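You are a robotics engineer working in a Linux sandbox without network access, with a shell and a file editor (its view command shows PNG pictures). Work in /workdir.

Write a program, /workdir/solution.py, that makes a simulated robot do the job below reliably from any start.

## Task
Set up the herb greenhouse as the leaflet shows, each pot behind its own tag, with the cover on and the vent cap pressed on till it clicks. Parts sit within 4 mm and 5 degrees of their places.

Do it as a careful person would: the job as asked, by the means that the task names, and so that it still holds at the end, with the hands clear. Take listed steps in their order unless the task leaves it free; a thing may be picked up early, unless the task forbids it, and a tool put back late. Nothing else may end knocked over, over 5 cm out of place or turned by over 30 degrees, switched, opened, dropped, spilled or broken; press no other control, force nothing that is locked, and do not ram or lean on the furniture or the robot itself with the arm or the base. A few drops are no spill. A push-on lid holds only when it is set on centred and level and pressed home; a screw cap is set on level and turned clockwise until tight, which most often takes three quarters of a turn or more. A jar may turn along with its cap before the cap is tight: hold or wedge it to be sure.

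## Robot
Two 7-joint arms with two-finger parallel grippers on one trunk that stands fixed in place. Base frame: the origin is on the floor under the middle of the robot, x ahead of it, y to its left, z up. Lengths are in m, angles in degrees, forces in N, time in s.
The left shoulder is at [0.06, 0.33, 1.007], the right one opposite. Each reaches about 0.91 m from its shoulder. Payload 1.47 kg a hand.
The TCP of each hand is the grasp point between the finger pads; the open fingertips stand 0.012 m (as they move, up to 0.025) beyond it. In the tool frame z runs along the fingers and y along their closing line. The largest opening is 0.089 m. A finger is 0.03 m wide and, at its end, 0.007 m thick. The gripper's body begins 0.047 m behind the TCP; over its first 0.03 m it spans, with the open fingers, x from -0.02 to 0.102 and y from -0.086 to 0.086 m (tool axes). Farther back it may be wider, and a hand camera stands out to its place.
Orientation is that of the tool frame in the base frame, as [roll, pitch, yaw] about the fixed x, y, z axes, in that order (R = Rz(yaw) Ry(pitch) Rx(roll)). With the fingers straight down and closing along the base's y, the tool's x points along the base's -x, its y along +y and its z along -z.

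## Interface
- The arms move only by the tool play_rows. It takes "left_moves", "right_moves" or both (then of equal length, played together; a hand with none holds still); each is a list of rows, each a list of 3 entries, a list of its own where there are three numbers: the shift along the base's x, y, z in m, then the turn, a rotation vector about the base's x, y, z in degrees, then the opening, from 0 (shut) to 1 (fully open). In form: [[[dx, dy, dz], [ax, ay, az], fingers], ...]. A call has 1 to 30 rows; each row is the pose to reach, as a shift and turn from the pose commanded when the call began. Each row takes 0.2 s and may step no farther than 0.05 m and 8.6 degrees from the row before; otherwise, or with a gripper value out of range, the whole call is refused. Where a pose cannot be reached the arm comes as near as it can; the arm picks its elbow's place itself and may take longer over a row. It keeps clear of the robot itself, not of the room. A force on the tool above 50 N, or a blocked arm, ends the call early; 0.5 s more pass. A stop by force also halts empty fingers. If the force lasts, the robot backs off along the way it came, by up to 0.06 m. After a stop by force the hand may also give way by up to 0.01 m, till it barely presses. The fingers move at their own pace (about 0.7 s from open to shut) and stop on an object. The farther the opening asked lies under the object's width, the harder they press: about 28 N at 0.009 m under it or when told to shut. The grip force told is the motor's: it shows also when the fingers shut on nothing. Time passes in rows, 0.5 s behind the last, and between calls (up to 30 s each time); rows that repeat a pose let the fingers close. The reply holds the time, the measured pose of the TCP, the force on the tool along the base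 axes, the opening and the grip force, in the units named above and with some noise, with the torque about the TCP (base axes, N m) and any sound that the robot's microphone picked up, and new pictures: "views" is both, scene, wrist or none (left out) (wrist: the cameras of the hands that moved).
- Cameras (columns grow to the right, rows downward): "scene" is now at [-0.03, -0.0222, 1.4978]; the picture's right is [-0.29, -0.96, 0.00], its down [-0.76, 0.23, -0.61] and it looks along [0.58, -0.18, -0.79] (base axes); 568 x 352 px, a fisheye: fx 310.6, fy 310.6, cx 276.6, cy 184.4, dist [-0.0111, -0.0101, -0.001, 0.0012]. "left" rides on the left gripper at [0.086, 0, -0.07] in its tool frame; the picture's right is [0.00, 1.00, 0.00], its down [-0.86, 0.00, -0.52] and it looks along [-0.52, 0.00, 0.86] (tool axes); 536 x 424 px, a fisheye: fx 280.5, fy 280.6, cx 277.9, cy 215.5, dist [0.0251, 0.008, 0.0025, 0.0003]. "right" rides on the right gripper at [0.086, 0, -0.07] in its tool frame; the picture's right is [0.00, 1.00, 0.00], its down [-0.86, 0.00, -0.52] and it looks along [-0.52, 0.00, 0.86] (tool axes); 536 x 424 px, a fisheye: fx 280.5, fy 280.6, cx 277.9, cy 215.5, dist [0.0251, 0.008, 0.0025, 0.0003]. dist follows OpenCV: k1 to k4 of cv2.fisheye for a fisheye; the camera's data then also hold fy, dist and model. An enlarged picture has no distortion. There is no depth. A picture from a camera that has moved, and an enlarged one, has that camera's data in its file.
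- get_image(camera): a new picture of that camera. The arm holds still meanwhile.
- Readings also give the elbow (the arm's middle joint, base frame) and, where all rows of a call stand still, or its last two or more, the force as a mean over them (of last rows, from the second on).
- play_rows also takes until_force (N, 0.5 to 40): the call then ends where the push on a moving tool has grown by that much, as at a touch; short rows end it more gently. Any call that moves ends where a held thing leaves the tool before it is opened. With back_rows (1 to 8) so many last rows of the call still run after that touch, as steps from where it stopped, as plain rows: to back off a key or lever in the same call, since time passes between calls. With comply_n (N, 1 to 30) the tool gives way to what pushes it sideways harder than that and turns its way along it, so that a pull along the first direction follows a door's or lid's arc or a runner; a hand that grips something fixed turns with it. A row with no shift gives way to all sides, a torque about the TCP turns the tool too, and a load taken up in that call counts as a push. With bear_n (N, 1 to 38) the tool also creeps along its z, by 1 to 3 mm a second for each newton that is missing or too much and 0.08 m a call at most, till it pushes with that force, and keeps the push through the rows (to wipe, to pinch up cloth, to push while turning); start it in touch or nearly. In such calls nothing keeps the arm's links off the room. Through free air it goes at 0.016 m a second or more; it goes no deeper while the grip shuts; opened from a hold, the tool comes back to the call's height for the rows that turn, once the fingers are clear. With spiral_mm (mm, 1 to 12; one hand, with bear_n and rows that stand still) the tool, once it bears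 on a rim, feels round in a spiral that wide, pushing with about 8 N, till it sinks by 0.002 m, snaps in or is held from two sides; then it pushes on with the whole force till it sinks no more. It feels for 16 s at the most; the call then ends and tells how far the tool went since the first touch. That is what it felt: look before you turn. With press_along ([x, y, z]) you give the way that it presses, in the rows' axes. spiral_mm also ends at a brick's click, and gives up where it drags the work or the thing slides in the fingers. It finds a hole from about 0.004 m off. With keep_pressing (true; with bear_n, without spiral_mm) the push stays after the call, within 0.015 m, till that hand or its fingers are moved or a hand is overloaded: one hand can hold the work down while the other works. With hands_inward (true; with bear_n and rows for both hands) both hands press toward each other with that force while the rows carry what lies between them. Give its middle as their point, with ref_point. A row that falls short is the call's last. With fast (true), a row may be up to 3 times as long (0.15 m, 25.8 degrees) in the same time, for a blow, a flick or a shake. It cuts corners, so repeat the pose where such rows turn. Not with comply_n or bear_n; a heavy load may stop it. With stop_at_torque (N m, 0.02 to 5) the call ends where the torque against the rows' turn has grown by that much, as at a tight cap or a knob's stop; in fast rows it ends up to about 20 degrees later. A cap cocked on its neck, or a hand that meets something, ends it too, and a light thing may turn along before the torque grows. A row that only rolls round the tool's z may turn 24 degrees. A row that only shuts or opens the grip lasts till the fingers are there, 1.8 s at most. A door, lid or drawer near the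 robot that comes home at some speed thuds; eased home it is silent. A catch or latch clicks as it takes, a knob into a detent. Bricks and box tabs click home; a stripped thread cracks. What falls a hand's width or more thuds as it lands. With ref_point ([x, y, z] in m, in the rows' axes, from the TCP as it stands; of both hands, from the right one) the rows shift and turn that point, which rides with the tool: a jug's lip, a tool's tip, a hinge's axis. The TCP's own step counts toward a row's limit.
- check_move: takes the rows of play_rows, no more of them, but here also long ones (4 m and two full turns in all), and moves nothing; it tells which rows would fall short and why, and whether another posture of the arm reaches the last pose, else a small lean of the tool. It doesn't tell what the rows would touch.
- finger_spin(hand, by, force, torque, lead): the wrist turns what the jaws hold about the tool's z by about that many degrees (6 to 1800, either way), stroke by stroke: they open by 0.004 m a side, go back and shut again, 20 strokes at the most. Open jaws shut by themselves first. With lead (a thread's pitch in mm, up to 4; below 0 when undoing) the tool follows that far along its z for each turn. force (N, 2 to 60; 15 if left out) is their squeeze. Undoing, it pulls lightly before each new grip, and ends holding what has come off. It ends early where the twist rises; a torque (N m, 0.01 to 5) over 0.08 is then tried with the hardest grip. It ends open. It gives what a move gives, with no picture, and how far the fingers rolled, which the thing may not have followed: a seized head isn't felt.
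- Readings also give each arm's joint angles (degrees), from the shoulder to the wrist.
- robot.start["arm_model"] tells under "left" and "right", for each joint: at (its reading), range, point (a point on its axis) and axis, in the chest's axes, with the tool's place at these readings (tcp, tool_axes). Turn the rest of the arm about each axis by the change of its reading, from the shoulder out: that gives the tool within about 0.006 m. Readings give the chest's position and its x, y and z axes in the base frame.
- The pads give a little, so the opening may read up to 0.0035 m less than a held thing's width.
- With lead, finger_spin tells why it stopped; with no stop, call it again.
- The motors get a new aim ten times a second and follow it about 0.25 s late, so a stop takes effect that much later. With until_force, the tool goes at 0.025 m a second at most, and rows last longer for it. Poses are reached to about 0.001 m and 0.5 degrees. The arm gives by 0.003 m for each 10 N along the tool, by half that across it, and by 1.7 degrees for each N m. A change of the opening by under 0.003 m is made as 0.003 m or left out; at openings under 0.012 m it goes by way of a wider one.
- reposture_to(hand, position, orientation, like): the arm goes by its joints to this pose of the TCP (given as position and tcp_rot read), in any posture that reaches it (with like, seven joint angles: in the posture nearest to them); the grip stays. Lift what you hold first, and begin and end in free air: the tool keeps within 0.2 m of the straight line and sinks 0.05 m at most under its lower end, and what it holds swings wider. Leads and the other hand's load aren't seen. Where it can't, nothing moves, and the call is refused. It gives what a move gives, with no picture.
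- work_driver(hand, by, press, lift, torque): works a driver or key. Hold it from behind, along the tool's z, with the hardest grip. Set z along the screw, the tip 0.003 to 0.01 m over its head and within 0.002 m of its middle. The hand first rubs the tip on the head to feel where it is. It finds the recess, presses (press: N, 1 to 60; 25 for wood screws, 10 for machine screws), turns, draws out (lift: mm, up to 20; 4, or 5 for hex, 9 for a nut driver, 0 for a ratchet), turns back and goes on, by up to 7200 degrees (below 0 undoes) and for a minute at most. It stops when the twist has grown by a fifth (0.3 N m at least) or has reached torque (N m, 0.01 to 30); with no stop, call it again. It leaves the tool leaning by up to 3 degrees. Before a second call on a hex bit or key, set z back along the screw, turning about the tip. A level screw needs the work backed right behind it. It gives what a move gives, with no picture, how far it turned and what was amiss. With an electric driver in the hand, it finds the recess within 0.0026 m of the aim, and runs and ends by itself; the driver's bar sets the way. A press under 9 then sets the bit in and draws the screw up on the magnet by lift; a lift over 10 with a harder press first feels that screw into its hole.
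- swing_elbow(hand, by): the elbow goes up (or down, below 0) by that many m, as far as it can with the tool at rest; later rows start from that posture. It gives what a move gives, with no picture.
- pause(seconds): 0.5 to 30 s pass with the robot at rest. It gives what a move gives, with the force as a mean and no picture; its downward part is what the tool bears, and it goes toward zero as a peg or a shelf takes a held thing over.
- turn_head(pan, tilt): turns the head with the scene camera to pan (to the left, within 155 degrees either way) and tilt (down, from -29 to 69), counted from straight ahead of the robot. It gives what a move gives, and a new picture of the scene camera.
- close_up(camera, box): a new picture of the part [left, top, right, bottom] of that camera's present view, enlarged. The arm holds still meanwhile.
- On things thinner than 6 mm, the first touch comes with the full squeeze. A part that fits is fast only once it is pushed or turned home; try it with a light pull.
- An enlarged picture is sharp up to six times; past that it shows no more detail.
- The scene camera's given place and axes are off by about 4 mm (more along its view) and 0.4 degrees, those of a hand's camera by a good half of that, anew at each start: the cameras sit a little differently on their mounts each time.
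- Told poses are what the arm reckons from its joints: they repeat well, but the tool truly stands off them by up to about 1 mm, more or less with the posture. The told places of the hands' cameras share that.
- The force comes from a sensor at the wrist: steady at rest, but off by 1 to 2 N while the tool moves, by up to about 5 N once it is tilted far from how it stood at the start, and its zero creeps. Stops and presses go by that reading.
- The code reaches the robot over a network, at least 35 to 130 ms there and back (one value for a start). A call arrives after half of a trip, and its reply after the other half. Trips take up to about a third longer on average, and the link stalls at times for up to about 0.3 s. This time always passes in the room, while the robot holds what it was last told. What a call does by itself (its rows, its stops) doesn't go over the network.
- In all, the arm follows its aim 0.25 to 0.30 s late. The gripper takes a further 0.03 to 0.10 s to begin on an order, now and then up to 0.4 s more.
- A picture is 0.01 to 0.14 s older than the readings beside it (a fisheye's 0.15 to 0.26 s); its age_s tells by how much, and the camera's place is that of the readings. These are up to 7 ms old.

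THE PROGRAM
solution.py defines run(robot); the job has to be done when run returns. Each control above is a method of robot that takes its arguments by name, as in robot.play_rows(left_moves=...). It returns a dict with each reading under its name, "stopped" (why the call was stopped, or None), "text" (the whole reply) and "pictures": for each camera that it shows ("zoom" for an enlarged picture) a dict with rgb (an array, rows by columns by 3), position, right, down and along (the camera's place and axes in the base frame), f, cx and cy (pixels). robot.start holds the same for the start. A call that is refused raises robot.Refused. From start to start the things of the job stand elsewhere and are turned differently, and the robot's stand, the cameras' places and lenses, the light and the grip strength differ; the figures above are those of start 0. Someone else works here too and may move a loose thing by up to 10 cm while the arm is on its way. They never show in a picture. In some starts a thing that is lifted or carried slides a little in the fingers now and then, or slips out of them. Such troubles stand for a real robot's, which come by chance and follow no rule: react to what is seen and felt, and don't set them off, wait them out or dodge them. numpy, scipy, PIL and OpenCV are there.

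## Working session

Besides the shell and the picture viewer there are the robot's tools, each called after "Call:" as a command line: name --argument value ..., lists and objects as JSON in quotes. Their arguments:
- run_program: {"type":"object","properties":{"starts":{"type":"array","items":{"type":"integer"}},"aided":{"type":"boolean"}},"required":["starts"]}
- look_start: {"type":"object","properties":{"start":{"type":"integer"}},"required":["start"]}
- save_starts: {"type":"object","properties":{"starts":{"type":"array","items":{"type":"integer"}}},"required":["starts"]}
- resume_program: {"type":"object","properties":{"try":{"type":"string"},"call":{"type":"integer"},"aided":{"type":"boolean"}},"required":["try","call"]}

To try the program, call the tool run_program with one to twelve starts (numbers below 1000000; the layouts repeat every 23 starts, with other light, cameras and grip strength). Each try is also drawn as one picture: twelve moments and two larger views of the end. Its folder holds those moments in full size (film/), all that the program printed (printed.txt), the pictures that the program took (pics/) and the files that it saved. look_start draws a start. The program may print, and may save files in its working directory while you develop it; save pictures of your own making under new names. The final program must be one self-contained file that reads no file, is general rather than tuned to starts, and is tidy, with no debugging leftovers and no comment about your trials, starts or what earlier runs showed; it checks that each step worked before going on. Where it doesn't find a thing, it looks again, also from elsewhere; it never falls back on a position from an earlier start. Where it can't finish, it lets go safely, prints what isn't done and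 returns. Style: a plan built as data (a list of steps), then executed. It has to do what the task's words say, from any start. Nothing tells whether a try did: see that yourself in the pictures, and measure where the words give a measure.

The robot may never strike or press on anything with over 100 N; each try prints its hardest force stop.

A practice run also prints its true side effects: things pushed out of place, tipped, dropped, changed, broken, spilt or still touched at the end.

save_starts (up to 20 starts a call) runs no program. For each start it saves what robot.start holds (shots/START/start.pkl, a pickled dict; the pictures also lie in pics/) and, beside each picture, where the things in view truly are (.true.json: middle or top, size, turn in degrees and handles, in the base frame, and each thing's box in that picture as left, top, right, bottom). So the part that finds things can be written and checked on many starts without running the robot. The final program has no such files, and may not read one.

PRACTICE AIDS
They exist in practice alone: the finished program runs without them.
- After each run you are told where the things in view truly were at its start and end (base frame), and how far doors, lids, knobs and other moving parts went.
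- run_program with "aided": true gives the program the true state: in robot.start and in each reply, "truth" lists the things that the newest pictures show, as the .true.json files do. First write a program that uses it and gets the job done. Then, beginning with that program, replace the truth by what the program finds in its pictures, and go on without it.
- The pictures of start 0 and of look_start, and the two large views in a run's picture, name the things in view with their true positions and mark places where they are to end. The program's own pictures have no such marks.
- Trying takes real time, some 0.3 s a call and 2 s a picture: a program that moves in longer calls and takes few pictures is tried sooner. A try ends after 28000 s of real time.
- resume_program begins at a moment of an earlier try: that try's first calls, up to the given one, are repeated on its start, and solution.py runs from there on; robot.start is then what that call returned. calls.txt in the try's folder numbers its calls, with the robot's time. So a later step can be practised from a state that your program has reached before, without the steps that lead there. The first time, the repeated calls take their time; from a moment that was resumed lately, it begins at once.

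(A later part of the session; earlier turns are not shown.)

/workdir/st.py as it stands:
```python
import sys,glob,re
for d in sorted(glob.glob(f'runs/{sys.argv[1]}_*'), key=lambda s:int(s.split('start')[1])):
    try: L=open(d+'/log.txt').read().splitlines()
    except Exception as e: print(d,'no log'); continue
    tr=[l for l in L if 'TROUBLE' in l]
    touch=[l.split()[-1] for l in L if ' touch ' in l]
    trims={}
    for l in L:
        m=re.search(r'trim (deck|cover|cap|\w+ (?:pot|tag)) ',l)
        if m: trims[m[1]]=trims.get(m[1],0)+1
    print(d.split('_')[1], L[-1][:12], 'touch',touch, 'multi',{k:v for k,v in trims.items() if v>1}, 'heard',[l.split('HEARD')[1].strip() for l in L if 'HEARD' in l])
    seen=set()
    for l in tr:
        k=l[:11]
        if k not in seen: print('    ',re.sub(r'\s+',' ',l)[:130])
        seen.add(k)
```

Call:
run_program --starts '[140,141,143,144,145,146,147,148,149,161,162,163]' --aided true

```text
start 140: the program ran to its end; ended at 517 s after 288 calls; force stops 0; side effects: none; picture: runs/048_start140/film.png
truly, at the start (base frame, m): herb trough middle [0.693, 0.056, 0.771], turned -100.0 degrees; pot deck middle [0.706, -0.203, 0.777], turned -2.0 degrees; basil pot middle [0.675, 0.29, 0.789], turned -90.0 degrees; basil tag middle [0.765, 0.39, 0.775], turned -90.0 degrees; chives pot middle [0.76, 0.275, 0.789], turned -4.0 degrees; chives tag middle [0.635, 0.39, 0.775], turned -90.0 degrees; sage pot middle [0.585, 0.29, 0.789], turned 10.0 degrees; sage tag middle [0.7, 0.39, 0.775], turned -90.0 degrees; clear cover middle [0.702, -0.334, 0.798], turned -2.0 degrees; vent cap middle [0.575, 0.39, 0.757], turned -90.0 degrees; left herb greenhouse board middle [0.69, 0.335, 0.758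], turned -90.0 degrees
truly, at the end (base frame, m): herb trough middle [0.693, 0.055, 0.771], turned -100.0 degrees; pot deck middle [0.694, 0.055, 0.805], turned -100.0 degrees; basil pot middle [0.72, 0.129, 0.793], turned 130.0 degrees; basil tag middle [0.672, 0.139, 0.807], turned -100.0 degrees; chives pot middle [0.708, 0.053, 0.793], turned -7.0 degrees; chives tag middle [0.659, 0.061, 0.807], turned -100.0 degrees; sage pot middle [0.694, -0.023, 0.793], turned 16.0 degrees; sage tag middle [0.646, -0.015, 0.807], turned -100.0 degrees; clear cover middle [0.693, 0.056, 0.843], turned 81.0 degrees; vent cap middle [0.693, 0.056, 0.889], turned -84.0 degrees; left herb greenhouse board middle [0.69, 0.335, 0.758], turned -90.0 degrees
hang the sage pot in its hole: the sage pot is no longer where it was
hang the basil pot in its hole: the basil pot slipped out of the fingers
The greenhouse is set up.
calls 288 time 517.2

start 141: the program ran to its end; ended at 552 s after 285 calls; force stops 0; side effects: none; picture: runs/048_start141/film.png
truly, at the start (base frame, m): herb trough middle [0.696, -0.007, 0.771], turned -101.0 degrees; pot deck middle [0.676, -0.257, 0.777], turned 4.0 degrees; basil pot middle [0.677, 0.241, 0.789], turned -92.0 degrees; basil tag middle [0.771, 0.338, 0.775], turned -92.0 degrees; chives pot middle [0.767, 0.238, 0.789], turned -42.0 degrees; chives tag middle [0.641, 0.342, 0.775], turned -92.0 degrees; sage pot middle [0.587, 0.244, 0.789], turned 8.0 degrees; sage tag middle [0.706, 0.34, 0.775], turned -92.0 degrees; clear cover middle [0.684, -0.388, 0.798], turned 4.0 degrees; vent cap middle [0.58, 0.344, 0.757], turned -92.0 degrees
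truly, at the end (base frame, m): herb trough middle [0.696, -0.007, 0.771], turned -101.0 degrees; pot deck middle [0.697, -0.006, 0.805], turned -101.0 degrees; basil pot middle [0.725, 0.067, 0.793], turned -88.0 degrees; basil tag middle [0.676, 0.077, 0.807], turned -101.0 degrees; chives pot middle [0.711, -0.009, 0.793], turned -40.0 degrees; chives tag middle [0.662, 0.0, 0.807], turned -101.0 degrees; sage pot middle [0.696, -0.085, 0.793], turned 3.0 degrees; sage tag middle [0.647, -0.076, 0.807], turned -101.0 degrees; clear cover middle [0.697, -0.005, 0.842], turned 79.0 degrees; vent cap middle [0.697, -0.005, 0.889], turned -86.0 degrees; right herb greenhouse board middle [0.68, -0.322, 0.751], turned -86.0 degrees
The greenhouse is set up.
calls 285 time 551.5

start 143: the program ran to its end; ended at 460 s after 251 calls; force stops 0; side effects: none; picture: runs/048_start143/film.png
truly, at the start (base frame, m): herb trough middle [0.706, 0.112, 0.771], turned -84.0 degrees; pot deck middle [0.696, -0.153, 0.777], turned -3.0 degrees; basil pot middle [0.675, 0.34, 0.789], turned -90.0 degrees; basil tag middle [0.765, 0.44, 0.775], turned -90.0 degrees; chives pot middle [0.75, 0.338, 0.789], turned -91.0 degrees; chives tag middle [0.635, 0.44, 0.775], turned -90.0 degrees; sage pot middle [0.585, 0.34, 0.789], turned 10.0 degrees; sage tag middle [0.7, 0.44, 0.775], turned -90.0 degrees; clear cover middle [0.69, -0.284, 0.798], turned -3.0 degrees; vent cap middle [0.575, 0.44, 0.757], turned -90.0 degrees; left herb greenhouse board middle [0.69, 0.385, 0.758], turned -90.0 degrees
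truly, at the end (base frame, m): herb trough middle [0.706, 0.112, 0.771], turned -84.0 degrees; pot deck middle [0.707, 0.112, 0.805], turned -84.0 degrees; basil pot middle [0.713, 0.191, 0.793], turned -83.0 degrees; basil tag middle [0.664, 0.186, 0.807], turned -84.0 degrees; chives pot middle [0.72, 0.114, 0.793], turned -84.0 degrees; chives tag middle [0.672, 0.108, 0.807], turned -84.0 degrees; sage pot middle [0.73, 0.036, 0.793], turned 21.0 degrees; sage tag middle [0.68, 0.03, 0.807], turned -84.0 degrees; clear cover middle [0.707, 0.112, 0.842], turned 96.0 degrees; vent cap middle [0.707, 0.112, 0.889], turned -112.0 degrees; left herb greenhouse board middle [0.69, 0.385, 0.758], turned -90.0 degrees
The greenhouse is set up.
calls 251 time 460.3

start 144: the program ran to its end; ended at 461 s after 250 calls; force stops 0; side effects: none; picture: runs/048_start144/film.png
truly, at the start (base frame, m): herb trough middle [0.696, -0.005, 0.771], turned -91.0 degrees; pot deck middle [0.669, -0.236, 0.777], turned 2.0 degrees; basil pot middle [0.675, 0.24, 0.789], turned -90.0 degrees; basil tag middle [0.766, 0.34, 0.775], turned -90.0 degrees; chives pot middle [0.765, 0.24, 0.789], turned -40.0 degrees; chives tag middle [0.636, 0.34, 0.775], turned -90.0 degrees; sage pot middle [0.601, 0.229, 0.789], turned 81.0 degrees; sage tag middle [0.701, 0.34, 0.775], turned -90.0 degrees; clear cover middle [0.674, -0.367, 0.798], turned 2.0 degrees; vent cap middle [0.575, 0.34, 0.757], turned -90.0 degrees; left herb greenhouse board middle [0.69, 0.285, 0.758], turned -90.0 degrees; right herb greenhouse board middle [0.671, -0.301, 0.751], turned -88.0 degrees
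truly, at the end (base frame, m): herb trough middle [0.696, -0.005, 0.771], turned -91.0 degrees; pot deck middle [0.697, -0.004, 0.805], turned -91.0 degrees; basil pot middle [0.712, 0.073, 0.793], turned -91.0 degrees; basil tag middle [0.662, 0.074, 0.807], turned -91.0 degrees; chives pot middle [0.712, -0.005, 0.793], turned -42.0 degrees; chives tag middle [0.662, -0.004, 0.807], turned -91.0 degrees; sage pot middle [0.71, -0.082, 0.793], turned 75.0 degrees; sage tag middle [0.661, -0.082, 0.807], turned -91.0 degrees; clear cover middle [0.697, -0.004, 0.842], turned 89.0 degrees; vent cap middle [0.697, -0.004, 0.889], turned -78.0 degrees; right herb greenhouse board middle [0.671, -0.301, 0.751], turned -88.0 degrees
The greenhouse is set up.
calls 250 time 460.9

start 145: the program ran to its end; ended at 532 s after 277 calls; force stops 0; side effects: none; picture: runs/048_start145/film.png
truly, at the start (base frame, m): herb trough middle [0.709, -0.002, 0.771], turned -100.0 degrees; pot deck middle [0.699, -0.239, 0.777], turned -1.0 degrees; basil pot middle [0.673, 0.243, 0.789], turned -89.0 degrees; basil tag middle [0.761, 0.345, 0.775], turned -89.0 degrees; chives pot middle [0.763, 0.245, 0.789], turned -39.0 degrees; chives tag middle [0.632, 0.342, 0.775], turned -89.0 degrees; sage pot middle [0.598, 0.236, 0.789], turned 26.0 degrees; sage tag middle [0.697, 0.344, 0.775], turned -89.0 degrees; clear cover middle [0.696, -0.37, 0.798], turned -1.0 degrees; vent cap middle [0.571, 0.341, 0.757], turned -89.0 degrees; left herb greenhouse board middle [0.687, 0.289, 0.758], turned -89.0 degrees
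truly, at the end (base frame, m): herb trough middle [0.709, -0.002, 0.771], turned -100.0 degrees; pot deck middle [0.71, -0.002, 0.805], turned -100.0 degrees; basil pot middle [0.738, 0.072, 0.793], turned -84.0 degrees; basil tag middle [0.689, 0.081, 0.807], turned -101.0 degrees; chives pot middle [0.724, -0.004, 0.793], turned -42.0 degrees; chives tag middle [0.675, 0.005, 0.807], turned -101.0 degrees; sage pot middle [0.71, -0.08, 0.793], turned 16.0 degrees; sage tag middle [0.661, -0.072, 0.807], turned -101.0 degrees; clear cover middle [0.71, -0.001, 0.842], turned 80.0 degrees; vent cap middle [0.71, -0.001, 0.889], turned -69.0 degrees
The greenhouse is set up.
calls 277 time 532.3

start 146: the program ran to its end; ended at 504 s after 272 calls; force stops 0; side effects: none; picture: runs/048_start146/film.png
truly, at the start (base frame, m): herb trough middle [0.73, -0.014, 0.771], turned -85.0 degrees; pot deck middle [0.674, -0.248, 0.777], turned -1.0 degrees; basil pot middle [0.675, 0.24, 0.789], turned -90.0 degrees; basil tag middle [0.766, 0.34, 0.775], turned -90.0 degrees; chives pot middle [0.765, 0.24, 0.789], turned -40.0 degrees; chives tag middle [0.636, 0.34, 0.775], turned -90.0 degrees; sage pot middle [0.567, 0.224, 0.789], turned -36.0 degrees; sage tag middle [0.701, 0.34, 0.775], turned -90.0 degrees; clear cover middle [0.671, -0.379, 0.798], turned -1.0 degrees; vent cap middle [0.575, 0.34, 0.757], turned -90.0 degrees; right herb greenhouse board middle [0.672, -0.313, 0.751], turned -91.0 degrees
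truly, at the end (base frame, m): herb trough middle [0.73, -0.014, 0.771], turned -85.0 degrees; pot deck middle [0.731, -0.014, 0.805], turned -85.0 degrees; basil pot middle [0.739, 0.065, 0.793], turned -84.0 degrees; basil tag middle [0.689, 0.06, 0.807], turned -85.0 degrees; chives pot middle [0.746, -0.013, 0.793], turned -37.0 degrees; chives tag middle [0.696, -0.018, 0.807], turned -85.0 degrees; sage pot middle [0.751, -0.091, 0.793], turned -60.0 degrees; sage tag middle [0.702, -0.095, 0.807], turned -85.0 degrees; clear cover middle [0.73, -0.013, 0.842], turned 95.0 degrees; vent cap middle [0.73, -0.013, 0.889], turned -87.0 degrees; right herb greenhouse board middle [0.672, -0.313, 0.751], turned -91.0 degrees
The greenhouse is set up.
calls 272 time 504.3

start 147: the program ran to its end; ended at 473 s after 253 calls; force stops 0; side effects: none; picture: runs/048_start147/film.png
truly, at the start (base frame, m): herb trough middle [0.725, 0.092, 0.771], turned -82.0 degrees; pot deck middle [0.693, -0.152, 0.777], turned 2.0 degrees; basil pot middle [0.669, 0.338, 0.789], turned -88.0 degrees; basil tag middle [0.755, 0.441, 0.775], turned -88.0 degrees; chives pot middle [0.771, 0.329, 0.789], turned -146.0 degrees; chives tag middle [0.625, 0.436, 0.775], turned -88.0 degrees; sage pot middle [0.579, 0.334, 0.789], turned 12.0 degrees; sage tag middle [0.69, 0.439, 0.775], turned -88.0 degrees; clear cover middle [0.698, -0.283, 0.798], turned 2.0 degrees; vent cap middle [0.575, 0.418, 0.757], turned -61.0 degrees
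truly, at the end (base frame, m): herb trough middle [0.725, 0.092, 0.771], turned -82.0 degrees; pot deck middle [0.725, 0.092, 0.805], turned -82.0 degrees; basil pot middle [0.729, 0.171, 0.793], turned -98.0 degrees; basil tag middle [0.68, 0.164, 0.807], turned -82.0 degrees; chives pot middle [0.74, 0.094, 0.793], turned -153.0 degrees; chives tag middle [0.69, 0.087, 0.807], turned -82.0 degrees; sage pot middle [0.75, 0.017, 0.793], turned 22.0 degrees; sage tag middle [0.701, 0.01, 0.807], turned -82.0 degrees; clear cover middle [0.726, 0.092, 0.842], turned 98.0 degrees; vent cap middle [0.726, 0.092, 0.889], turned -129.0 degrees; left herb greenhouse board middle [0.682, 0.383, 0.758], turned -88.0 degrees
The greenhouse is set up.
calls 253 time 472.4

start 148: the program ran to its end; ended at 491 s after 269 calls; force stops 0; side effects: none; picture: runs/048_start148/film.png
truly, at the start (base frame, m): herb trough middle [0.718, -0.049, 0.771], turned -105.0 degrees; pot deck middle [0.699, -0.315, 0.777], turned -5.0 degrees; basil pot middle [0.675, 0.19, 0.789], turned -90.0 degrees; basil tag middle [0.765, 0.29, 0.775], turned -90.0 degrees; chives pot middle [0.779, 0.205, 0.789], turned 24.0 degrees; chives tag middle [0.635, 0.29, 0.775], turned -90.0 degrees; sage pot middle [0.585, 0.19, 0.789], turned 10.0 degrees; sage tag middle [0.7, 0.29, 0.775], turned -90.0 degrees; clear cover middle [0.689, -0.445, 0.798], turned -5.0 degrees; vent cap middle [0.581, 0.278, 0.757], turned -159.0 degrees
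truly, at the end (base frame, m): herb trough middle [0.718, -0.049, 0.771], turned -105.0 degrees; pot deck middle [0.719, -0.05, 0.805], turned -105.0 degrees; basil pot middle [0.753, 0.023, 0.793], turned -90.0 degrees; basil tag middle [0.704, 0.034, 0.807], turned -105.0 degrees; chives pot middle [0.732, -0.053, 0.793], turned 22.0 degrees; chives tag middle [0.685, -0.04, 0.807], turned -105.0 degrees; sage pot middle [0.712, -0.129, 0.793], turned 9.0 degrees; sage tag middle [0.664, -0.116, 0.807], turned -105.0 degrees; clear cover middle [0.718, -0.05, 0.842], turned 75.0 degrees; vent cap middle [0.718, -0.05, 0.889], turned -157.0 degrees; right herb greenhouse board middle [0.694, -0.38, 0.751], turned -95.0 degrees
hang the sage pot in its hole: the sage pot slipped out of the fingers
The greenhouse is set up.
calls 269 time 491.2

start 149: the program ran to its end; ended at 522 s after 285 calls; force stops 0; side effects: none; picture: runs/048_start149/film.png
truly, at the start (base frame, m): herb trough middle [0.719, 0.108, 0.771], turned -98.0 degrees; pot deck middle [0.676, -0.139, 0.777], turned 1.0 degrees; basil pot middle [0.673, 0.341, 0.789], turned -89.0 degrees; basil tag middle [0.762, 0.443, 0.775], turned -89.0 degrees; chives pot middle [0.763, 0.343, 0.789], turned -39.0 degrees; chives tag middle [0.632, 0.441, 0.775], turned -89.0 degrees; sage pot middle [0.583, 0.331, 0.789], turned 7.0 degrees; sage tag middle [0.697, 0.442, 0.775], turned -89.0 degrees; clear cover middle [0.678, -0.27, 0.798], turned 1.0 degrees; vent cap middle [0.571, 0.44, 0.757], turned -89.0 degrees; left herb greenhouse board middle [0.687, 0.387, 0.758], turned -89.0 degrees; right herb greenhouse board middle [0.677, -0.204, 0.751], turned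 -89.0 degrees
truly, at the end (base frame, m): herb trough middle [0.719, 0.108, 0.771], turned -98.0 degrees; pot deck middle [0.72, 0.108, 0.805], turned -98.0 degrees; basil pot middle [0.745, 0.184, 0.793], turned -99.0 degrees; basil tag middle [0.695, 0.19, 0.807], turned -98.0 degrees; chives pot middle [0.734, 0.107, 0.793], turned -34.0 degrees; chives tag middle [0.685, 0.113, 0.807], turned -98.0 degrees; sage pot middle [0.723, 0.03, 0.793], turned -1.0 degrees; sage tag middle [0.674, 0.036, 0.807], turned -98.0 degrees; clear cover middle [0.72, 0.11, 0.842], turned 82.0 degrees; vent cap middle [0.72, 0.11, 0.889], turned -82.0 degrees; left herb greenhouse board middle [0.687, 0.387, 0.758], turned -89.0 degrees
lay the deck in the trough: the deck does not sit in its place
The greenhouse is set up.
calls 285 time 521.6

start 161: the program ran to its end; ended at 536 s after 273 calls; force stops 0; side effects: none; picture: runs/048_start161/film.png
truly, at the start (base frame, m): herb trough middle [0.725, 0.005, 0.771], turned -96.0 degrees; pot deck middle [0.669, -0.237, 0.777], turned 2.0 degrees; basil pot middle [0.675, 0.24, 0.789], turned -90.0 degrees; basil tag middle [0.766, 0.34, 0.775], turned -90.0 degrees; chives pot middle [0.765, 0.24, 0.789], turned -40.0 degrees; chives tag middle [0.636, 0.34, 0.775], turned -90.0 degrees; sage pot middle [0.565, 0.239, 0.789], turned -156.0 degrees; sage tag middle [0.701, 0.34, 0.775], turned -90.0 degrees; clear cover middle [0.675, -0.368, 0.798], turned 2.0 degrees; vent cap middle [0.575, 0.34, 0.757], turned -90.0 degrees
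truly, at the end (base frame, m): herb trough middle [0.725, 0.005, 0.771], turned -96.0 degrees; pot deck middle [0.726, 0.006, 0.805], turned -96.0 degrees; basil pot middle [0.748, 0.083, 0.793], turned -81.0 degrees; basil tag middle [0.698, 0.087, 0.807], turned -96.0 degrees; chives pot middle [0.741, 0.005, 0.793], turned -47.0 degrees; chives tag middle [0.69, 0.01, 0.807], turned -96.0 degrees; sage pot middle [0.732, -0.073, 0.793], turned -160.0 degrees; sage tag middle [0.682, -0.069, 0.807], turned -96.0 degrees; clear cover middle [0.727, 0.006, 0.842], turned 84.0 degrees; vent cap middle [0.727, 0.006, 0.889], turned -81.0 degrees; right herb greenhouse board middle [0.672, -0.302, 0.751], turned -88.0 degrees
The greenhouse is set up.
calls 273 time 535.6

start 162: the program ran to its end; ended at 495 s after 275 calls; force stops 0; side effects: none; picture: runs/048_start162/film.png
truly, at the start (base frame, m): herb trough middle [0.714, 0.098, 0.771], turned -86.0 degrees; pot deck middle [0.705, -0.159, 0.777], turned 0.0 degrees; basil pot middle [0.665, 0.344, 0.789], turned -92.0 degrees; basil tag middle [0.76, 0.44, 0.775], turned -92.0 degrees; chives pot middle [0.755, 0.34, 0.789], turned -42.0 degrees; chives tag middle [0.63, 0.445, 0.775], turned -92.0 degrees; sage pot middle [0.576, 0.347, 0.789], turned 8.0 degrees; sage tag middle [0.695, 0.443, 0.775], turned -92.0 degrees; clear cover middle [0.706, -0.29, 0.798], turned 0.0 degrees; vent cap middle [0.569, 0.447, 0.757], turned -92.0 degrees; right herb greenhouse board middle [0.706, -0.224, 0.751], turned -90.0 degrees
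truly, at the end (base frame, m): herb trough middle [0.714, 0.098, 0.771], turned -86.0 degrees; pot deck middle [0.714, 0.099, 0.805], turned -86.0 degrees; basil pot middle [0.723, 0.177, 0.793], turned -87.0 degrees; basil tag middle [0.673, 0.174, 0.807], turned -86.0 degrees; chives pot middle [0.729, 0.1, 0.793], turned -39.0 degrees; chives tag middle [0.679, 0.095, 0.807], turned -86.0 degrees; sage pot middle [0.735, 0.022, 0.793], turned 13.0 degrees; sage tag middle [0.685, 0.019, 0.807], turned -86.0 degrees; clear cover middle [0.714, 0.099, 0.842], turned 94.0 degrees; vent cap middle [0.714, 0.099, 0.889], turned -85.0 degrees; left herb greenhouse board middle [0.682, 0.388, 0.758], turned -92.0 degrees
The greenhouse is set up.
calls 275 time 495.2

start 163: the program ran to its end; ended at 607 s after 322 calls; force stops 0; side effects: none; picture: runs/048_start163/film.png
truly, at the start (base frame, m): herb trough middle [0.693, 0.056, 0.771], turned -100.0 degrees; pot deck middle [0.706, -0.203, 0.777], turned -2.0 degrees; basil pot middle [0.675, 0.29, 0.789], turned -90.0 degrees; basil tag middle [0.765, 0.39, 0.775], turned -90.0 degrees; chives pot middle [0.76, 0.275, 0.789], turned -4.0 degrees; chives tag middle [0.635, 0.39, 0.775], turned -90.0 degrees; sage pot middle [0.585, 0.29, 0.789], turned 10.0 degrees; sage tag middle [0.7, 0.39, 0.775], turned -90.0 degrees; clear cover middle [0.702, -0.334, 0.798], turned -2.0 degrees; vent cap middle [0.575, 0.39, 0.757], turned -90.0 degrees; right herb greenhouse board middle [0.704, -0.268, 0.751], turned -92.0 degrees
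truly, at the end (base frame, m): herb trough middle [0.693, 0.056, 0.771], turned -99.0 degrees; pot deck middle [0.694, 0.057, 0.805], turned -99.0 degrees; basil pot middle [0.72, 0.133, 0.793], turned -98.0 degrees; basil tag middle [0.671, 0.139, 0.807], turned -99.0 degrees; chives pot middle [0.708, 0.054, 0.793], turned 82.0 degrees; chives tag middle [0.658, 0.062, 0.807], turned -99.0 degrees; sage pot middle [0.695, -0.023, 0.793], turned -71.0 degrees; sage tag middle [0.646, -0.014, 0.807], turned -99.0 degrees; clear cover middle [0.694, 0.057, 0.842], turned 81.0 degrees; vent cap middle [0.694, 0.057, 0.889], turned -88.0 degrees; left herb greenhouse board middle [0.69, 0.335, 0.758], turned -90.0 degrees
set the cap on the vent: the fingers did not close on the cap
The greenhouse is set up.
calls 322 time 607.4
```

```bash
cd /workdir; python3 st.py 048; awk '/=== PUT deck/{f=1} /=== PUT sage pot/{f=0} f' runs/048_start149/log.txt | cut -c1-160 | grep -v trim | grep -v ' play [2-6] '; echo; awk '/=== PUT cap/{f=1} /=== PRESS/{f=0} f' runs/048_start163/log.txt | cut -c1-160 | head -40
```

```text
start140 [288 517.2]  touch ['2.9', '0.5', '-0.0', '0.5', '0.7'] multi {} heard ['snap']
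     [ 75 140.6] TROUBLE in approach the sage pot is no longer where it was
     [127 244.8] TROUBLE in put the basil pot slipped out of the fingers
start141 [285 551.5]  touch ['-0.3', '1.7', '0.6', '0.4', '-0.1'] multi {} heard ['snap']
start143 [251 460.3]  touch ['0.3', '0.1', '0.0', '0.4'] multi {'deck': 2} heard ['snap']
start144 [250 460.9]  touch ['0.6', '0.4', '0.3', '0.4'] multi {} heard ['snap']
start145 [277 532.3]  touch ['0.6', '0.7', '0.4', '0.3'] multi {} heard ['snap']
start146 [272 504.3]  touch ['0.3', '0.7', '0.2', '0.5'] multi {'cap': 2} heard ['snap']
     [191 354.1] TROUBLE in check_seated the chives tag does not sit in its place
start147 [253 472.4]  touch ['1.3', '0.8', '-0.1', '0.3'] multi {} heard ['snap']
start148 [269 491.2]  touch ['0.4', '0.2', '0.1', '0.0'] multi {'deck': 2} heard ['snap']
     [ 83 159.2] TROUBLE in put the sage pot slipped out of the fingers
start149 [285 521.6]  touch ['0.5', '1.3', '-0.1', '0.4'] multi {'deck': 2} heard ['snap']
     [ 71 131.1] TROUBLE in check_seated the deck does not sit in its place
start161 [273 535.6]  touch ['0.8', '0.4', '0.1', '0.3'] multi {} heard ['snap']
start162 [275 495.2]  touch ['0.8', '0.5', '0.0', '0.0'] multi {'deck': 4} heard ['snap']
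start163 [322 607.4]  touch ['0.6', '0.9', '0.2', '0.4'] multi {'sage pot': 2} heard ['snap']
     [169 313.9] TROUBLE in sight_load the chives tag does not sit in the fingers as it should
     [198 358.1] TROUBLE in check_seated the sage pot does not sit in its place
     [282 535.3] TROUBLE in put the fingers did not close on the cap
[ 42  87.1] === PUT deck
[ 43  89.8]  . r play 10 [689.3  88.7 937.8] w 0.0888 g 0.1 F [ 0.1  0.3 -0.6] [ 18  42  22  77 -24  35  14]  
[ 44  89.8]  calibrate 0.88 [-3.1 -0.1  3.3  0.1 -0.1 -0. ]
[ 45  89.8]  search trough 1.00 rest 0 [719.7 109.5 740. ] y-7.8 t0.0 | err [0.7 1.5 0. ] yaw 0.2 true tilt 0
[ 46  92.9]  . r play 11 [ 686.9 -135.7  945.5] w 0.0888 g 0.2 F [-0.2  0.2 -0.2] [  1  28  20  90 -13  50   8]  
[ 47  92.9]  calibrate 0.83 [-3.1 -0.1  3.3  0.1 -0.1 -0. ]
[ 48  92.9]  search deck 1.00 rest 0 [ 677.2 -138.2  765. ] y91.0 t0.0 | err [1.2 0.8 0. ] yaw -0.0 true tilt 0
[ 48  92.9]  TAKE deck seat 0.74 r [-269.   25.    0.    0.] -> [719.7 109.5 793.7] y-7.8 t0.0
[ 49  98.2]   . r play 15 [ 678.2 -176.2  845.2] w 0.0396 g 0.0 F [ 0.6  0.  -0.4] [-27  48  45  88  -8  52 -79]  
[ 50  98.2]  take deck sup 0.99 seen 0.98 moved [-0.2 -0.1  0.5  0.   0.  -0.1] | err [1.  0.8 0.5] yaw -0.1 true tilt 0
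[ 50  98.2]     check sup 0.99 seen 0.97
[ 51 101.7]  . r play 14 [ 676.9 -175.4  796.4] w 0.0396 g 0.1 F [ 0.6 -0.3  1.4] [-26  52  43  89 -10  47 -80] stopped in row 14 (right hand): the force on the
[ 55 112.5]  . r play 29 [642.6 119.6 876.6] w 0.024 g 27.7 F [-0.4 -0.1 -2.2] [ 48  48  -9  68 -16  49  59]  
[ 56 112.5]  load(1) deck sup 0.99 seen 0.96 moved [-0.3  0.1  0.8 -0.3 -0.   0.1] | err [0.1 1.7 0.8] yaw 0.5 true tilt 0
[ 56 112.5]  trough trough sup 0.99 seen 0.42 moved [-1.1  0.   0.   0.   0.   0.1] | err [-0.4  1.5  0. ] yaw 0.3 true tilt 0
[ 57 114.9]  . r play 8 [682.6 114.3 875.2] w 0.024 g 27.8 F [-0.6 -0.2 -1.7] [ 44  56  -8  56 -14  52  55]  
[ 58 116.9]  . r play 7 [683.2 114.2 850.4] w 0.024 g 27.8 F [-0.4  0.1 -1.7] [ 44  57  -8  57 -15  50  56]  
[ 59 116.9]  load(1) deck sup 0.92 seen 0.96 moved [-0.1  0.1 -0.  -0.  -0.1  0. ] | err [-0.4  1.5  0.7] yaw 0.5 true tilt 0
[ 65 125.2]  . r play 13 [683.3 114.6 827.4] w 0.024 g 28.1 F [-0.6 -0.2  0.1] [ 44  59  -9  56 -15  48  56] stopped in row 9 (right hand): the force on the too
[ 65 125.2]  let go deck over seat [-0.1  0.3  1.8]
[ 69 131.1]  . r play 11 [653.3 147.3 914.7] w 0.0888 g 0.0 F [ 0.1  0.2 -0.9] [ 34  43   8  76 -15  32  15]  
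[ 70 131.1]  calibrate 0.94 [-3.  -0.   3.4  0.1 -0.2  0. ]
[ 71 131.1]  TROUBLE in check_seated the deck does not sit in its place
[ 71 131.1] seated deck sup 0.94 seen 1.00 moved [ 0.1 -0.   0.  -0.  -0.1 -0. ] | err [-60.6  42.5  92.5] yaw 41.3 true tilt 7
[ 71 131.1] seated deck sup 0.76 seen 1.00 moved [ 1.  -0.2  6.1 -1.1 -2.1 -0. ] | err [1.2 1.5 0.8] yaw 0.2 true tilt 7
[ 71 131.1] === RECOVER
[ 72 132.9] === PUT deck
[ 73 134.9]  . r play 7 [692.8  91.  942.4] w 0.0888 g 0.0 F [ 0.3  0.2 -1.1] [ 26  41  11  76 -11  34   6]  
[ 74 134.9]  search trough 1.00 rest 0 [719.1 109.6 740. ] y-7.7 t0.0 | err [0.1 1.6 0. ] yaw 0.3 true tilt 0
[ 76 136.9]  search deck 0.99 rest 7 [720.5 109.5 799.8] y-7.7 t6.1 | err [0.2 1.7 0.8] yaw 0.3 true tilt 7
[ 77 146.3]   . r play 8 [654.1 149.5 967.5] w 0.0888 g 0.1 F [ 0.2 -0.3 -0.9] [ 33  40   9  71 -13  40  13]  
[ 79 148.8]   . r play 9 [720.3  25.5 964.6] w 0.0888 g 0.1 F [ 0.1 -0.1 -1.2] [17 35 13 84 -7 27 -2]  
[ 80 148.8]   search deck 1.00 rest 4 [721.2 109.6 800.1] y-7.7 t7.4 | err [0.7 1.8 1. ] yaw 0.3 true tilt 7
[ 80 148.8]   search deck 0.97 rest 7 [720.4 109.6 798.5] y-7.8 t5.3 | err [ 0.3  1.7 -0.6] yaw 0.2 true tilt 7
[ 80 148.8]  closer deck 0.93 rest 6 [720.9 109.6 800.3] y-7.7 t6.4 | err [0.6 1.8 1.2] yaw 0.3 true tilt 7
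[ 80 148.8]  TAKE deck seat 0.17 r [-7.8 40.  -0.2  0. ] -> [719.1 109.6 793.7] y-7.7 t0.0
[ 81 163.4]   . r play 11 [678.9 115.3 876.7] w 0.04 g 0.0 F [-0.4  0.  -1.7] [ 58  51 -25  73 -21  35  69]  
[ 82 163.4]  take deck sup 0.87 seen 0.93 moved [-0.5  0.2 -0.8  0.1  0.1  0.1] | err [0.1 2.  0.4] yaw 0.3 true tilt 7
[ 82 163.4]     check sup 0.93 seen 0.95
[ 83 167.3]  . r play 15 [678.6 115.6 826.1] w 0.04 g 0.0 F [-0.5  0.5 -1.4] [ 58  56 -26  73 -22  31  72]  
[ 86 172.9]  . r play 10 [641.4 120.4 875.5] w 0.024 g 28.0 F [-0.6 -0.2 -2.2] [ 58  47 -21  77 -18  39  66]  
[ 87 172.9]  load(1) deck sup 0.97 seen 0.96 moved [-0.1  0.1  0.5 -0.1 -0.3 -0. ] | err [-0.6  1.3  1.2] yaw 0.4 true tilt 1
[ 87 172.9]  trough trough sup 0.97 seen 0.40 moved [-0.7 -0.   0.   0.   0.   0.1] | err [-0.5  1.5  0. ] yaw 0.3 true tilt 0
[ 88 175.2]  . r play 8 [680.7 114.  875.1] w 0.024 g 28.0 F [-0.6  0.1 -2.3] [ 52  52 -19  67 -16  42  61]  
[ 89 177.2]  . r play 7 [681.  114.4 850.8] w 0.024 g 27.5 F [-0.8 -0.1 -2.3] [ 52  54 -19  67 -16  40  62]  
[ 90 177.2]  load(1) deck sup 0.93 seen 0.96 moved [ 0.   0.  -0.1 -0.   0.2  0. ] | err [-0.1  1.5  1. ] yaw 0.4 true tilt 0
[ 91 179.4]  . r play 7 [681.4 114.5 840.6] w 0.024 g 27.6 F [-0.7 -0.1 -2.2] [ 52  55 -19  67 -16  39  63]  
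[ 92 182.0]  . r play 13 [681.7 115.  825.6] w 0.024 g 27.7 F [-0.8  0.  -1.5] [ 52  57 -19  67 -16  38  63] stopped in row 10 (right hand): the force on the to
[ 92 182.0]  let go deck over seat [0.5 0.4 0.2]
[ 95 185.0] seated deck sup 0.99 seen 1.00 moved [ 0.7 -0.  -1.3 -0.5  0.7  0.1] | err [-0.   1.6 -0.6] yaw 0.3 true tilt 0

[274 517.6] === PUT cap
[275 522.6]  . r play 21 [ 449.8 -527.9 1050.7] w 0.0 g 23.2 F [-0.4  0.3  0.4] [-48 -16  16 121  10  66 -35]  
[276 523.9]  . r repo 0 [ 450.  -527.9 1049.7] w 0.0 g 22.5 F [-0.4  0.5  0.6] [-30 -15   1 122   6  65 -31]  
[277 526.9]  . l play 12 [570.1 388.4 866.3] w 0.0888 g 0.1 F [-0.4  0.1 -0.8] [-19   8  12 131  -4  27   3]  
[278 526.9]  search cap 1.00 rest 0 [575.4 389.9 750. ] y0.0 t0.0 | err [ 0.4 -0.1  0. ] yaw 0.0 true tilt 0
[278 526.9]  way up [575.4 389.9 750. ] y0.0 t0.0 | err [ 0.4 -0.1  0. ] yaw 0.0 true tilt 0
[278 526.9]  TAKE cap seat 0.24 l [-45.  15.   0.   0.] -> [692.3  56.2 883.7] y50.8 t0.0
[279 530.2]   . l play 12 [575.1 391.1 828.9] w 0.06 g 0.0 F [-0.1  0.1 -0.3] [-33  17  23 125  11  32 -65]  
[280 530.2]  take cap sup 0.86 seen 1.00 moved [-0.6  0.   1.   0.   0.   0. ] | err [-0.2 -0.1  1. ] yaw 0.0 true tilt 0
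[280 530.2]     check sup 1.00 seen 1.00
[281 533.8]  . l play 14 [573.9 391.  780.2] w 0.06 g 0.2 F [-0.2 -0.3  0. ] [-31  23  22 126  10  24 -65]  
[282 535.3]  . l play 2 [573.9 391.  780.2] w 0.0248 g 0.0 F [-0.1 -0.2  0. ] [-31  23  22 126  10  24 -65]  
[282 535.3]  TROUBLE in put the fingers did not close on the cap
[282 535.3] === RECOVER
[283 536.9]  . l play 5 [574.2 391.2 799.8] w 0.0248 g 0.0 F [-0.1  0.  -0.3] [-32  21  22 126  10  27 -65]  
[283 536.9] === PUT cap
[284 540.8]  . l play 16 [702.9  50.5 939.2] w 0.0883 g 0.0 F [-0.3  0.1 -0.4] [ 14  37  14  75 -10  54   5]  
[285 540.8]  search trough 0.92 rest 0 [691.7  56.7 740. ] y-9.4 t0.0 | err [-1.3  0.7  0. ] yaw -0.4 true tilt 0
[286 544.6]  . l play 15 [569.1 388.2 866.2] w 0.0883 g 0.1 F [-0.3 -0.1 -0.8] [ -9   8   2 131  -1  26   0]  
[287 544.6]  search cap 1.00 rest 0 [597.3 340.8 750. ] y0.0 t0.0 | err [0.3 0.8 0. ] yaw 0.0 true tilt 0
[288 547.8]   . l play 9 [590.5 269.5 856.5] w 0.0883 g 0.1 F [-0.2  0.  -0.6] [  1  12   6 126  -7  26  14]  
[290 550.4]   . l play 9 [588.3 410.2 857.6] w 0.0883 g 0.1 F [-0.2 -0.2 -0.6] [-13  12   4 126   3  26 -11]  
[291 550.4]   search cap 1.00 rest 0 [596.4 339.9 750. ] y0.0 t0.0 | err [-0.6 -0.1  0. ] yaw 0.0 true tilt 0
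[291 550.4]   search cap 1.00 rest 0 [596.5 340.  750. ] y0.0 t0.0 | err [-0.5  0.   0. ] yaw 0.0 true tilt 0
[291 550.4]  closer cap 1.04 rest 0 [596.4 339.9 750.2] y0.0 t0.0 | err [-0.6 -0.1  0.2] yaw 0.0 true tilt 0
[291 550.4]  way up [596.4 339.9 750.2] y0.0 t0.0 | err [-0.6 -0.1  0.2] yaw 0.0 true tilt 0
[291 550.4]  TAKE cap seat 0.45 l [-75.  15.   0.   0.] -> [691.5  56.5 883.7] y5.6 t0.0
[292 555.6]   . l play 16 [596.5 341.1 828.5] w 0.0604 g 0.0 F [-0.2 -0.3  0.1] [-29  23  25 115   8  42 -87]  
[293 555.6]  take cap sup 0.72 seen 1.00 moved [0.5 0.5 1.  0.  0.  0. ] | err [-0.1  0.5  1.2] yaw 0.0 true tilt 0
[293 555.6]     check sup 1.00 seen 1.00
[294 559.1]  . l play 14 [596.8 341.8 780. ] w 0.0604 g 0.1 F [-0.4 -0.1  0.1] [-28  29  23 116   6  35 -87]  
[295 560.6]  . l play 2 [596.8 341.8 780. ] w 0.0367 g 28.1 F [-0.2  0.   0.1] [-28  29  23 116   6  35 -87]  
[296 562.2]  . l play 5 [596.3 341.4 810.1] w 0.0367 g 28.3 F [-0.1  0.2 -0.1] [-28  26  24 115   8  39 -87]  
[297 568.7]  . l play 29 [676.9  94.7 929.6] w 0.0367 g 28.0 F [ 0.  -0.1 -0.1] [ -1  34  24  82  -2  57 -50]  
[298 568.7]  load(2) cap sup 0.99 seen 0.97 moved [ 0.1 -0.2  0.3 -1.1 -0.3  0.1] | err [ 0.2 -0.2  0.5] yaw 0.0 true tilt 0
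[298 568.7]   search trough 0.78 rest 0 [693.1  56.6 740. ] y-9.0 t0.0 | err [0.1 0.6 0. ] yaw -0.0 true tilt 0
[298 568.7]  trough trough sup 0.74 seen 0.76 moved [ 1.4 -0.1  0.   0.   0.   0.4] | err [0.1 0.6 0. ] yaw -0.0 true tilt 0
[298 568.7]  seat cover sup 1.00 seen 1.00 moved [2.  0.7 0.  0.  0.  0. ] 
[299 571.4]  . l play 9 [693.1  58.6 940.9] w 0.0367 g 27.8 F [-0.4 -0.1 -0.1] [  5  40  23  71  -5  61 -45]  
[300 573.3]  . l play 6 [693.1  57.5 926.8] w 0.0367 g 27.7 F [0.2 0.  0.1] [  5  41  23  72  -5  59 -46]  
```

```bash
cd /workdir && awk '/=== PUT sage pot/{f=1} /=== PUT sage tag/{f=0} f' runs/048_start163/log.txt | cut -c1-175 | grep -v trim | head -64 | tail -58; echo ......; sed -n '/^\[16[0-9]/,/^\[204/p' runs/048_start163/log.txt | grep -v '\] *\. [lr] ' | grep -v trim | cut -c1-170 | head -60
```

```text
[ 72 137.7]     check sup 0.92 seen 1.00
[ 73 141.5]  . r play 15 [582.6 285.4 812.9] w 0.074 g 0.0 F [-1.6 -0.1 -0.2] [ 35  63  23  64 -22  23  -3]  
[ 74 142.9]  . r play 2 [582.5 285.5 813. ] w 0.0532 g 28.1 F [-1.8  0.1  0.2] [ 35  63  23  64 -22  23  -3]  
[ 75 144.6]  . r play 5 [582.5 285.  842.6] w 0.0532 g 28.2 F [-1.4  0.  -0.6] [ 34  60  24  64 -22  25  -3]  
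[ 76 148.6]  . r play 17 [632.9  96.7 890.2] w 0.0532 g 28.1 F [-1.4  0.5 -0.9] [  1  43  40  94 -15  22 -25]  
[ 77 152.7]  . r play 17 [676.  -63.7 907.5] w 0.0532 g 27.7 F [-1.4  0.3 -1. ] [-27  42  54 100 -12  30 -45]  
[ 78 152.7]  load(1) sage pot sup 0.93 seen 0.78 moved [-0.1  1.1 -0.2  0.6  0.3  0.2] | err [ 0.   0.1 -0.6] yaw 0.0 true tilt 0
[ 78 152.7]  trough trough sup 0.93 seen 0.67 moved [-0.6 -0.9  0.   0.   0.   0.1] | err [-0.4 -1.2  0. ] yaw 0.5 true tilt 0
[ 78 152.7]  seat deck sup 1.00 seen 0.66 moved [-0.4 -0.6  0.   0.   0.   0. ] 
[ 79 155.0]  . r play 8 [692.5 -28.1 907.4] w 0.0532 g 27.6 F [-1.5  0.4 -0.6] [-18  45  50  92 -14  32 -41]  
[ 80 157.3]  . r play 8 [692.6 -28.2 867.9] w 0.0532 g 27.6 F [-1.4  0.4 -0.6] [-17  48  48  93 -15  27 -41]  
[ 81 157.3]  load(1) sage pot sup 0.98 seen 0.81 moved [ 0.4 -0.5  0.8 -0.4 -0.3  0. ] | err [-0.1  0.1 -0.5] yaw 0.0 true tilt 0
[ 81 157.3]  seat deck sup 0.00 seen 0.00 moved [0. 0. 0. 0. 0. 0.] 
[ 82 159.1]  . r play 5 [691.5 -27.3 863.2] w 0.0532 g 27.6 F [-1.   0.1 -0.9] [-17  49  47  93 -15  27 -42]  
[ 83 163.9]  . r play 21 [691.7 -27.2 822.2] w 0.0532 g 27.8 F [-1.4  0.4 -0.5] [-15  53  45  93 -16  23 -42]  
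[ 83 163.9]  let go sage pot over seat [-0.   0.4  5.1]
[ 84 165.1]   . r play 2 [691.7 -27.2 822.2] w 0.0612 g 0.0 F [-1.4  0.3  0.2] [-15  53  45  93 -16  23 -42]  
[ 85 166.9]   . r play 6 [691.5 -27.7 871.8] w 0.0612 g 0.0 F [-1.3  0.7 -0.5] [-17  48  48  93 -14  28 -42]  
[ 86 166.9] seated sage pot sup 0.99 seen 1.00 moved [-0.7  0.2 -0.5  0.1  0.1 -0.1] | err [-0.4 -0.3 -0.8] yaw 0.0 true tilt 0
[ 86 166.9] === PUT chives pot
[ 87 171.8]  . r play 20 [ 449.4 -528.5 1050.6] w 0.0612 g 0.1 F [-0.5  0.4  0.4] [-79 -22  42 121  22  69 -45]  
[ 88 173.6]  . r repo 0 [ 450.3 -528.3 1050. ] w 0.0612 g 0.1 F [-0.6  0.6  0.4] [-30 -15   1 122   6  65 -31]  
[ 89 177.5]  . l play 16 [757.5 274.2 908. ] w 0.0888 g 0.2 F [ 0.   0.  -0.2] [-3 38 11 78 -9 50  5]  
[ 90 177.5]  search chives pot 1.00 rest 0 [759.8 275.2 750. ] y0.0 t0.0 | err [-0.2  0.2  0. ] yaw 0.0 true tilt 0
[ 90 177.5]  TAKE chives pot seat 0.26 l [-60.  25.   0.   0.] -> [707.1  53.5 753.7] y5.4 t0.0
[ 91 181.1]   . l play 13 [757.4 279.8 863.3] w 0.074 g 0.1 F [-0.1  0.1  0.6] [-25  48  34  78  -3  47 -62]  
[ 92 181.1]  take chives pot sup 0.98 seen 1.00 moved [-0.1  0.4 -0.   0.   0.   0. ] | err [-0.4  0.6 -0. ] yaw 0.0 true tilt 0
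[ 92 181.1]     check sup 1.00 seen 1.00
[ 93 184.9]  . l play 15 [757.5 279.9 812.9] w 0.074 g 0.0 F [0.  0.  0.3] [-24  52  32  80  -4  42 -63]  
[ 94 186.3]  . l play 2 [757.5 280.  813.3] w 0.054 g 27.9 F [-0.1  0.1  0.6] [-24  52  32  80  -4  42 -63]  
[ 95 188.0]  . l play 5 [756.9 279.7 843.1] w 0.054 g 27.7 F [ 0.1 -0.3 -0.3] [-24  49  33  79  -3  45 -62]  
[ 96 193.4]  . l play 24 [680.9  90.1 907.2] w 0.054 g 27.8 F [-0.3 -0.4 -0.5] [-11  33  34  97  -4  35 -36]  
[ 97 193.4]  load(1) chives pot sup 0.96 seen 0.79 moved [ 0.   0.1 -0.6  0.3  0.2 -0.6] | err [-0.2  0.1 -0.7] yaw 0.0 true tilt 0
[ 97 193.4]  trough trough sup 0.98 seen 0.76 moved [0.2 0.5 0.  0.  0.  0.1] | err [ 0.  -0.4 -0. ] yaw 0.5 true tilt 0
[ 97 193.4]  seat deck sup 1.00 seen 0.90 moved [0.5 0.2 0.  0.  0.  0. ] 
[ 98 195.8]  . l play 8 [704.6  57.4 906.8] w 0.054 g 28.3 F [ 0.   0.1 -0.4] [ -5  38  32  88  -7  38 -32]  
[ 99 198.1]  . l play 8 [704.2  57.9 867.8] w 0.054 g 27.5 F [-0.2 -0.3 -0.5] [ -4  41  31  89  -8  33 -32]  
[100 198.1]  load(1) chives pot sup 0.91 seen 0.82 moved [-0.  -0.6  0.7 -0.5 -0.2 -1.5] | err [0.  0.5 0.6] yaw 0.0 true tilt 0
[100 198.1]  seat deck sup 1.00 seen 0.25 moved [-0.2  0.1  0.   0.   0.   0. ] 
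[101 199.9]  . l play 5 [704.6  57.7 862.7] w 0.054 g 27.4 F [-0.1 -0.3 -0.2] [ -3  41  29  90  -8  32 -30]  
[102 204.7]  . l play 21 [705.   57.7 821.4] w 0.054 g 27.8 F [-0.4 -0.5 -0.2] [ -2  45  28  90  -9  28 -30]  
[102 204.7]  let go chives pot over seat [ 0.3 -0.1  4.5]
[103 205.9]   . l play 2 [705.1  57.7 821.6] w 0.0607 g 0.0 F [-0.4 -0.3  0.3] [ -2  45  28  90  -9  28 -30]  
[104 207.8]   . l play 6 [704.5  57.6 871.2] w 0.0607 g 0.1 F [-0.1 -0.2 -0.2] [ -3  41  29  89  -8  33 -30]  
[105 207.8] seated chives pot sup 0.94 seen 1.00 moved [-0.3  0.2  0.1  0.1  0.1 -0.3] | err [-0.6  0.8 -0.2] yaw 0.0 true tilt 0
[105 207.8] === PUT basil pot
[106 211.1]  . l play 12 [672.1 289.2 908.6] w 0.0888 g 0.2 F [ 0.2 -0.4 -0.4] [ -6  21  11 105  -6  40   4]  
[107 211.1]  search basil pot 1.00 rest 0 [674.8 290.3 750. ] y0.0 t0.0 | err [-0.2  0.3  0. ] yaw 0.0 true tilt 0
[107 211.1]  TAKE basil pot seat 0.38 l [-60.  25.   0.   0.] -> [720.6 130.5 753.7] y5.4 t0.0
[108 214.7]   . l play 13 [673.  294.8 863.7] w 0.0736 g 0.2 F [-0.2 -0.2  0.1] [-33  31  35 104   8  38 -70]  
[109 214.7]  take basil pot sup 1.00 seen 1.00 moved [-0.   0.3  0.1  0.   0.   0. ] | err [-0.2  0.6  0.1] yaw 0.0 true tilt 0
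[109 214.7]     check sup 1.00 seen 1.00
[110 218.5]  . l play 15 [672.  295.  813.2] w 0.0736 g 0.0 F [-0.1 -0.3  0.1] [-31  37  33 106   7  32 -71]  
[111 219.9]  . l play 2 [672.  295.1 813.4] w 0.054 g 28.0 F [ 0.  -0.3  0.8] [-31  36  33 106   7  32 -71]  
[112 221.6]  . l play 5 [672.3 294.6 843.3] w 0.054 g 27.9 F [ 0.2 -0.4 -0.3] [-32  33  34 105   8  35 -70]  
[113 225.6]  . l play 17 [694.5 166.8 906.9] w 0.054 g 27.6 F [-0.5 -0.1 -0.7] [-16  31  31  98   3  37 -48]  
[114 225.6]  load(1) basil pot sup 0.94 seen 0.80 moved [ 0.2 -0.4 -0.4 -0.4 -0.1  0.8] | err [0.7 0.3 0.2] yaw 0.0 true tilt 0
[114 225.6]  trough trough sup 0.96 seen 0.74 moved [-0.2  0.4  0.   0.   0.   0.1] | err [ 0.2 -0.4 -0. ] yaw 0.5 true tilt 0
......
[160 302.4]  load(1) chives tag sup 1.00 seen 0.61 moved [ 0.3 -0.4  0.9  0.2 -0.3 -0.1] | err [-1.  -0.4 -0. ] yaw 0.4 true tilt 1
[160 302.4]  seat deck sup 0.98 seen 1.00 moved [-0.8 -0.3  0.   0.   0.   0. ] 
[162 304.4]  load(1) chives tag sup 1.00 seen 0.62 moved [ 0.1 -0.  -0.  -0.1 -0.1  0. ] | err [-0.8 -0.4 -0.8] yaw 0.5 true tilt 1
[162 304.4]  seat deck sup 0.83 seen 0.62 moved [ 0.2 -0.1  0.   0.   0.   0. ] 
[165 309.0]  load(13) chives tag sup 0.62 seen 0.61 moved [-2.  -0.6 -0.7 -1.   2.5 -0.1] | err [-1.3 -1.8  0.5] yaw -0.6 true tilt 2
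[165 309.0]  seat deck sup 0.67 seen 0.18 moved [-1.2 -0.8  0.   0.   0.   0. ] 
[169 313.9]   TROUBLE in sight_load the chives tag does not sit in the fingers as it should
[169 313.9]  load(13) chives tag sup 0.58 seen 0.54 moved [ 0.1 -0.2 11.9  2.1  8.5 -0.1] | err [-0.7 -1.9 14.7] yaw -0.5 true tilt 3
[173 318.8]  load(13) chives tag sup 0.58 seen 0.62 moved [-0.5  6.6 -2.9  3.8  0.5  0.1] | err [-0.8  0.2 -0.2] yaw -0.4 true tilt 3
[173 318.8]  seat deck sup 1.00 seen 0.07 moved [-0.   1.5  0.   0.   0.   0. ] 
[173 318.8]  let go chives tag over seat [-1.   2.2  0.7]
[176 322.1] seated chives tag sup 0.77 seen 0.87 moved [-0.7  0.6 -1.   0.   0.   0.3] | err [-0.8  0.  -0.8] yaw -0.3 true tilt 0
[176 322.1] === PUT basil tag
[178 325.7]  search basil tag 1.00 rest 0 [764.7 390.3 750. ] y0.1 t0.0 | err [-0.3  0.3  0. ] yaw 0.1 true tilt 0
[178 325.7]  TAKE basil tag seat 0.03 l [ 0.1 20.   0.   0. ] -> [670.9 138.3 782.2] y-9.6 t0.0
[180 327.8]  take basil tag sup 0.77 seen 0.86 moved [-0.4 -0.7 -0.3  0.   0.  -0.1] | err [-0.7 -0.4 -0.3] yaw 0.0 true tilt 0
[180 327.8]     check sup 0.99 seen 0.87
[186 342.6]  load(1) basil tag sup 0.97 seen 0.53 moved [ 0.7  0.2 -1.3  0.6  1.5 -0.1] | err [ 1.2 -0.2  2.6] yaw -0.6 true tilt 0
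[186 342.6]  trough trough sup 0.93 seen 0.86 moved [-0.3  1.4  0.   0.   0.   0.4] | err [-0.1  0.1 -0. ] yaw -0.1 true tilt 0
[186 342.6]  seat deck sup 1.00 seen 1.00 moved [0.1 1.3 0.  0.  0.  0. ] 
[188 345.0]  load(1) basil tag sup 1.00 seen 0.62 moved [-0.8 -0.4 -2.9 -0.6 -1.   0.4] | err [-0.3 -0.1 -0.4] yaw -0.2 true tilt 1
[188 345.0]  seat deck sup 0.84 seen 0.73 moved [-0.5  0.3  0.   0.   0.   0. ] 
[190 346.9]  load(1) basil tag sup 1.00 seen 0.62 moved [ 0.1 -0.   0.  -0.1 -0.1 -0. ] | err [-1.2 -0.6  0. ] yaw 0.2 true tilt 1
[190 346.9]  seat deck sup 0.86 seen 0.58 moved [-0.2 -0.3  0.   0.   0.   0. ] 
[192 352.3]  let go basil tag over seat [-0.  -0.2 -0.3]
[195 355.4] seated basil tag sup 0.98 seen 0.87 moved [-0.1 -0.5 -1.   0.   0.   0.2] | err [-0.8  0.1 -0.8] yaw -0.4 true tilt 0
[195 355.4] === LOOK OVER
[198 358.1]   TROUBLE in check_seated the sage pot does not sit in its place
[198 358.1]  seated sage pot sup 0.49 seen 1.00 moved [  0.8   0.2 -12.9  -0.   -0.   -0.6] | err [-140.4   93.7   13.8] yaw 0.0 true tilt 77
[198 358.1]  seated sage pot sup 0.10 seen 1.00 moved [-0.6 -1.3 -0.2  0.4  0.3  0.3] | err [-141.6   91.8   26.5] yaw 0.0 true tilt 77
[198 358.1]  === PUT sage pot
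[200 360.5]   search trough 1.00 rest 0 [693.   56.3 740. ] y-9.3 t0.0 | err [-0.   0.3  0. ] yaw -0.3 true tilt 0
[202 363.0]   search sage pot 0.20 rest 0 [695.1 -22.  740. ] y0.0 t0.0 | err [-139.9   94.    13. ] yaw 0.0 true tilt 77
[204 366.4]   search sage pot 0.85 rest 3 [ 865.6 -131.6  762.6] y147.2 t74.0 | err [-2.3  2.5  7.4] yaw 0.0 true tilt 77
```

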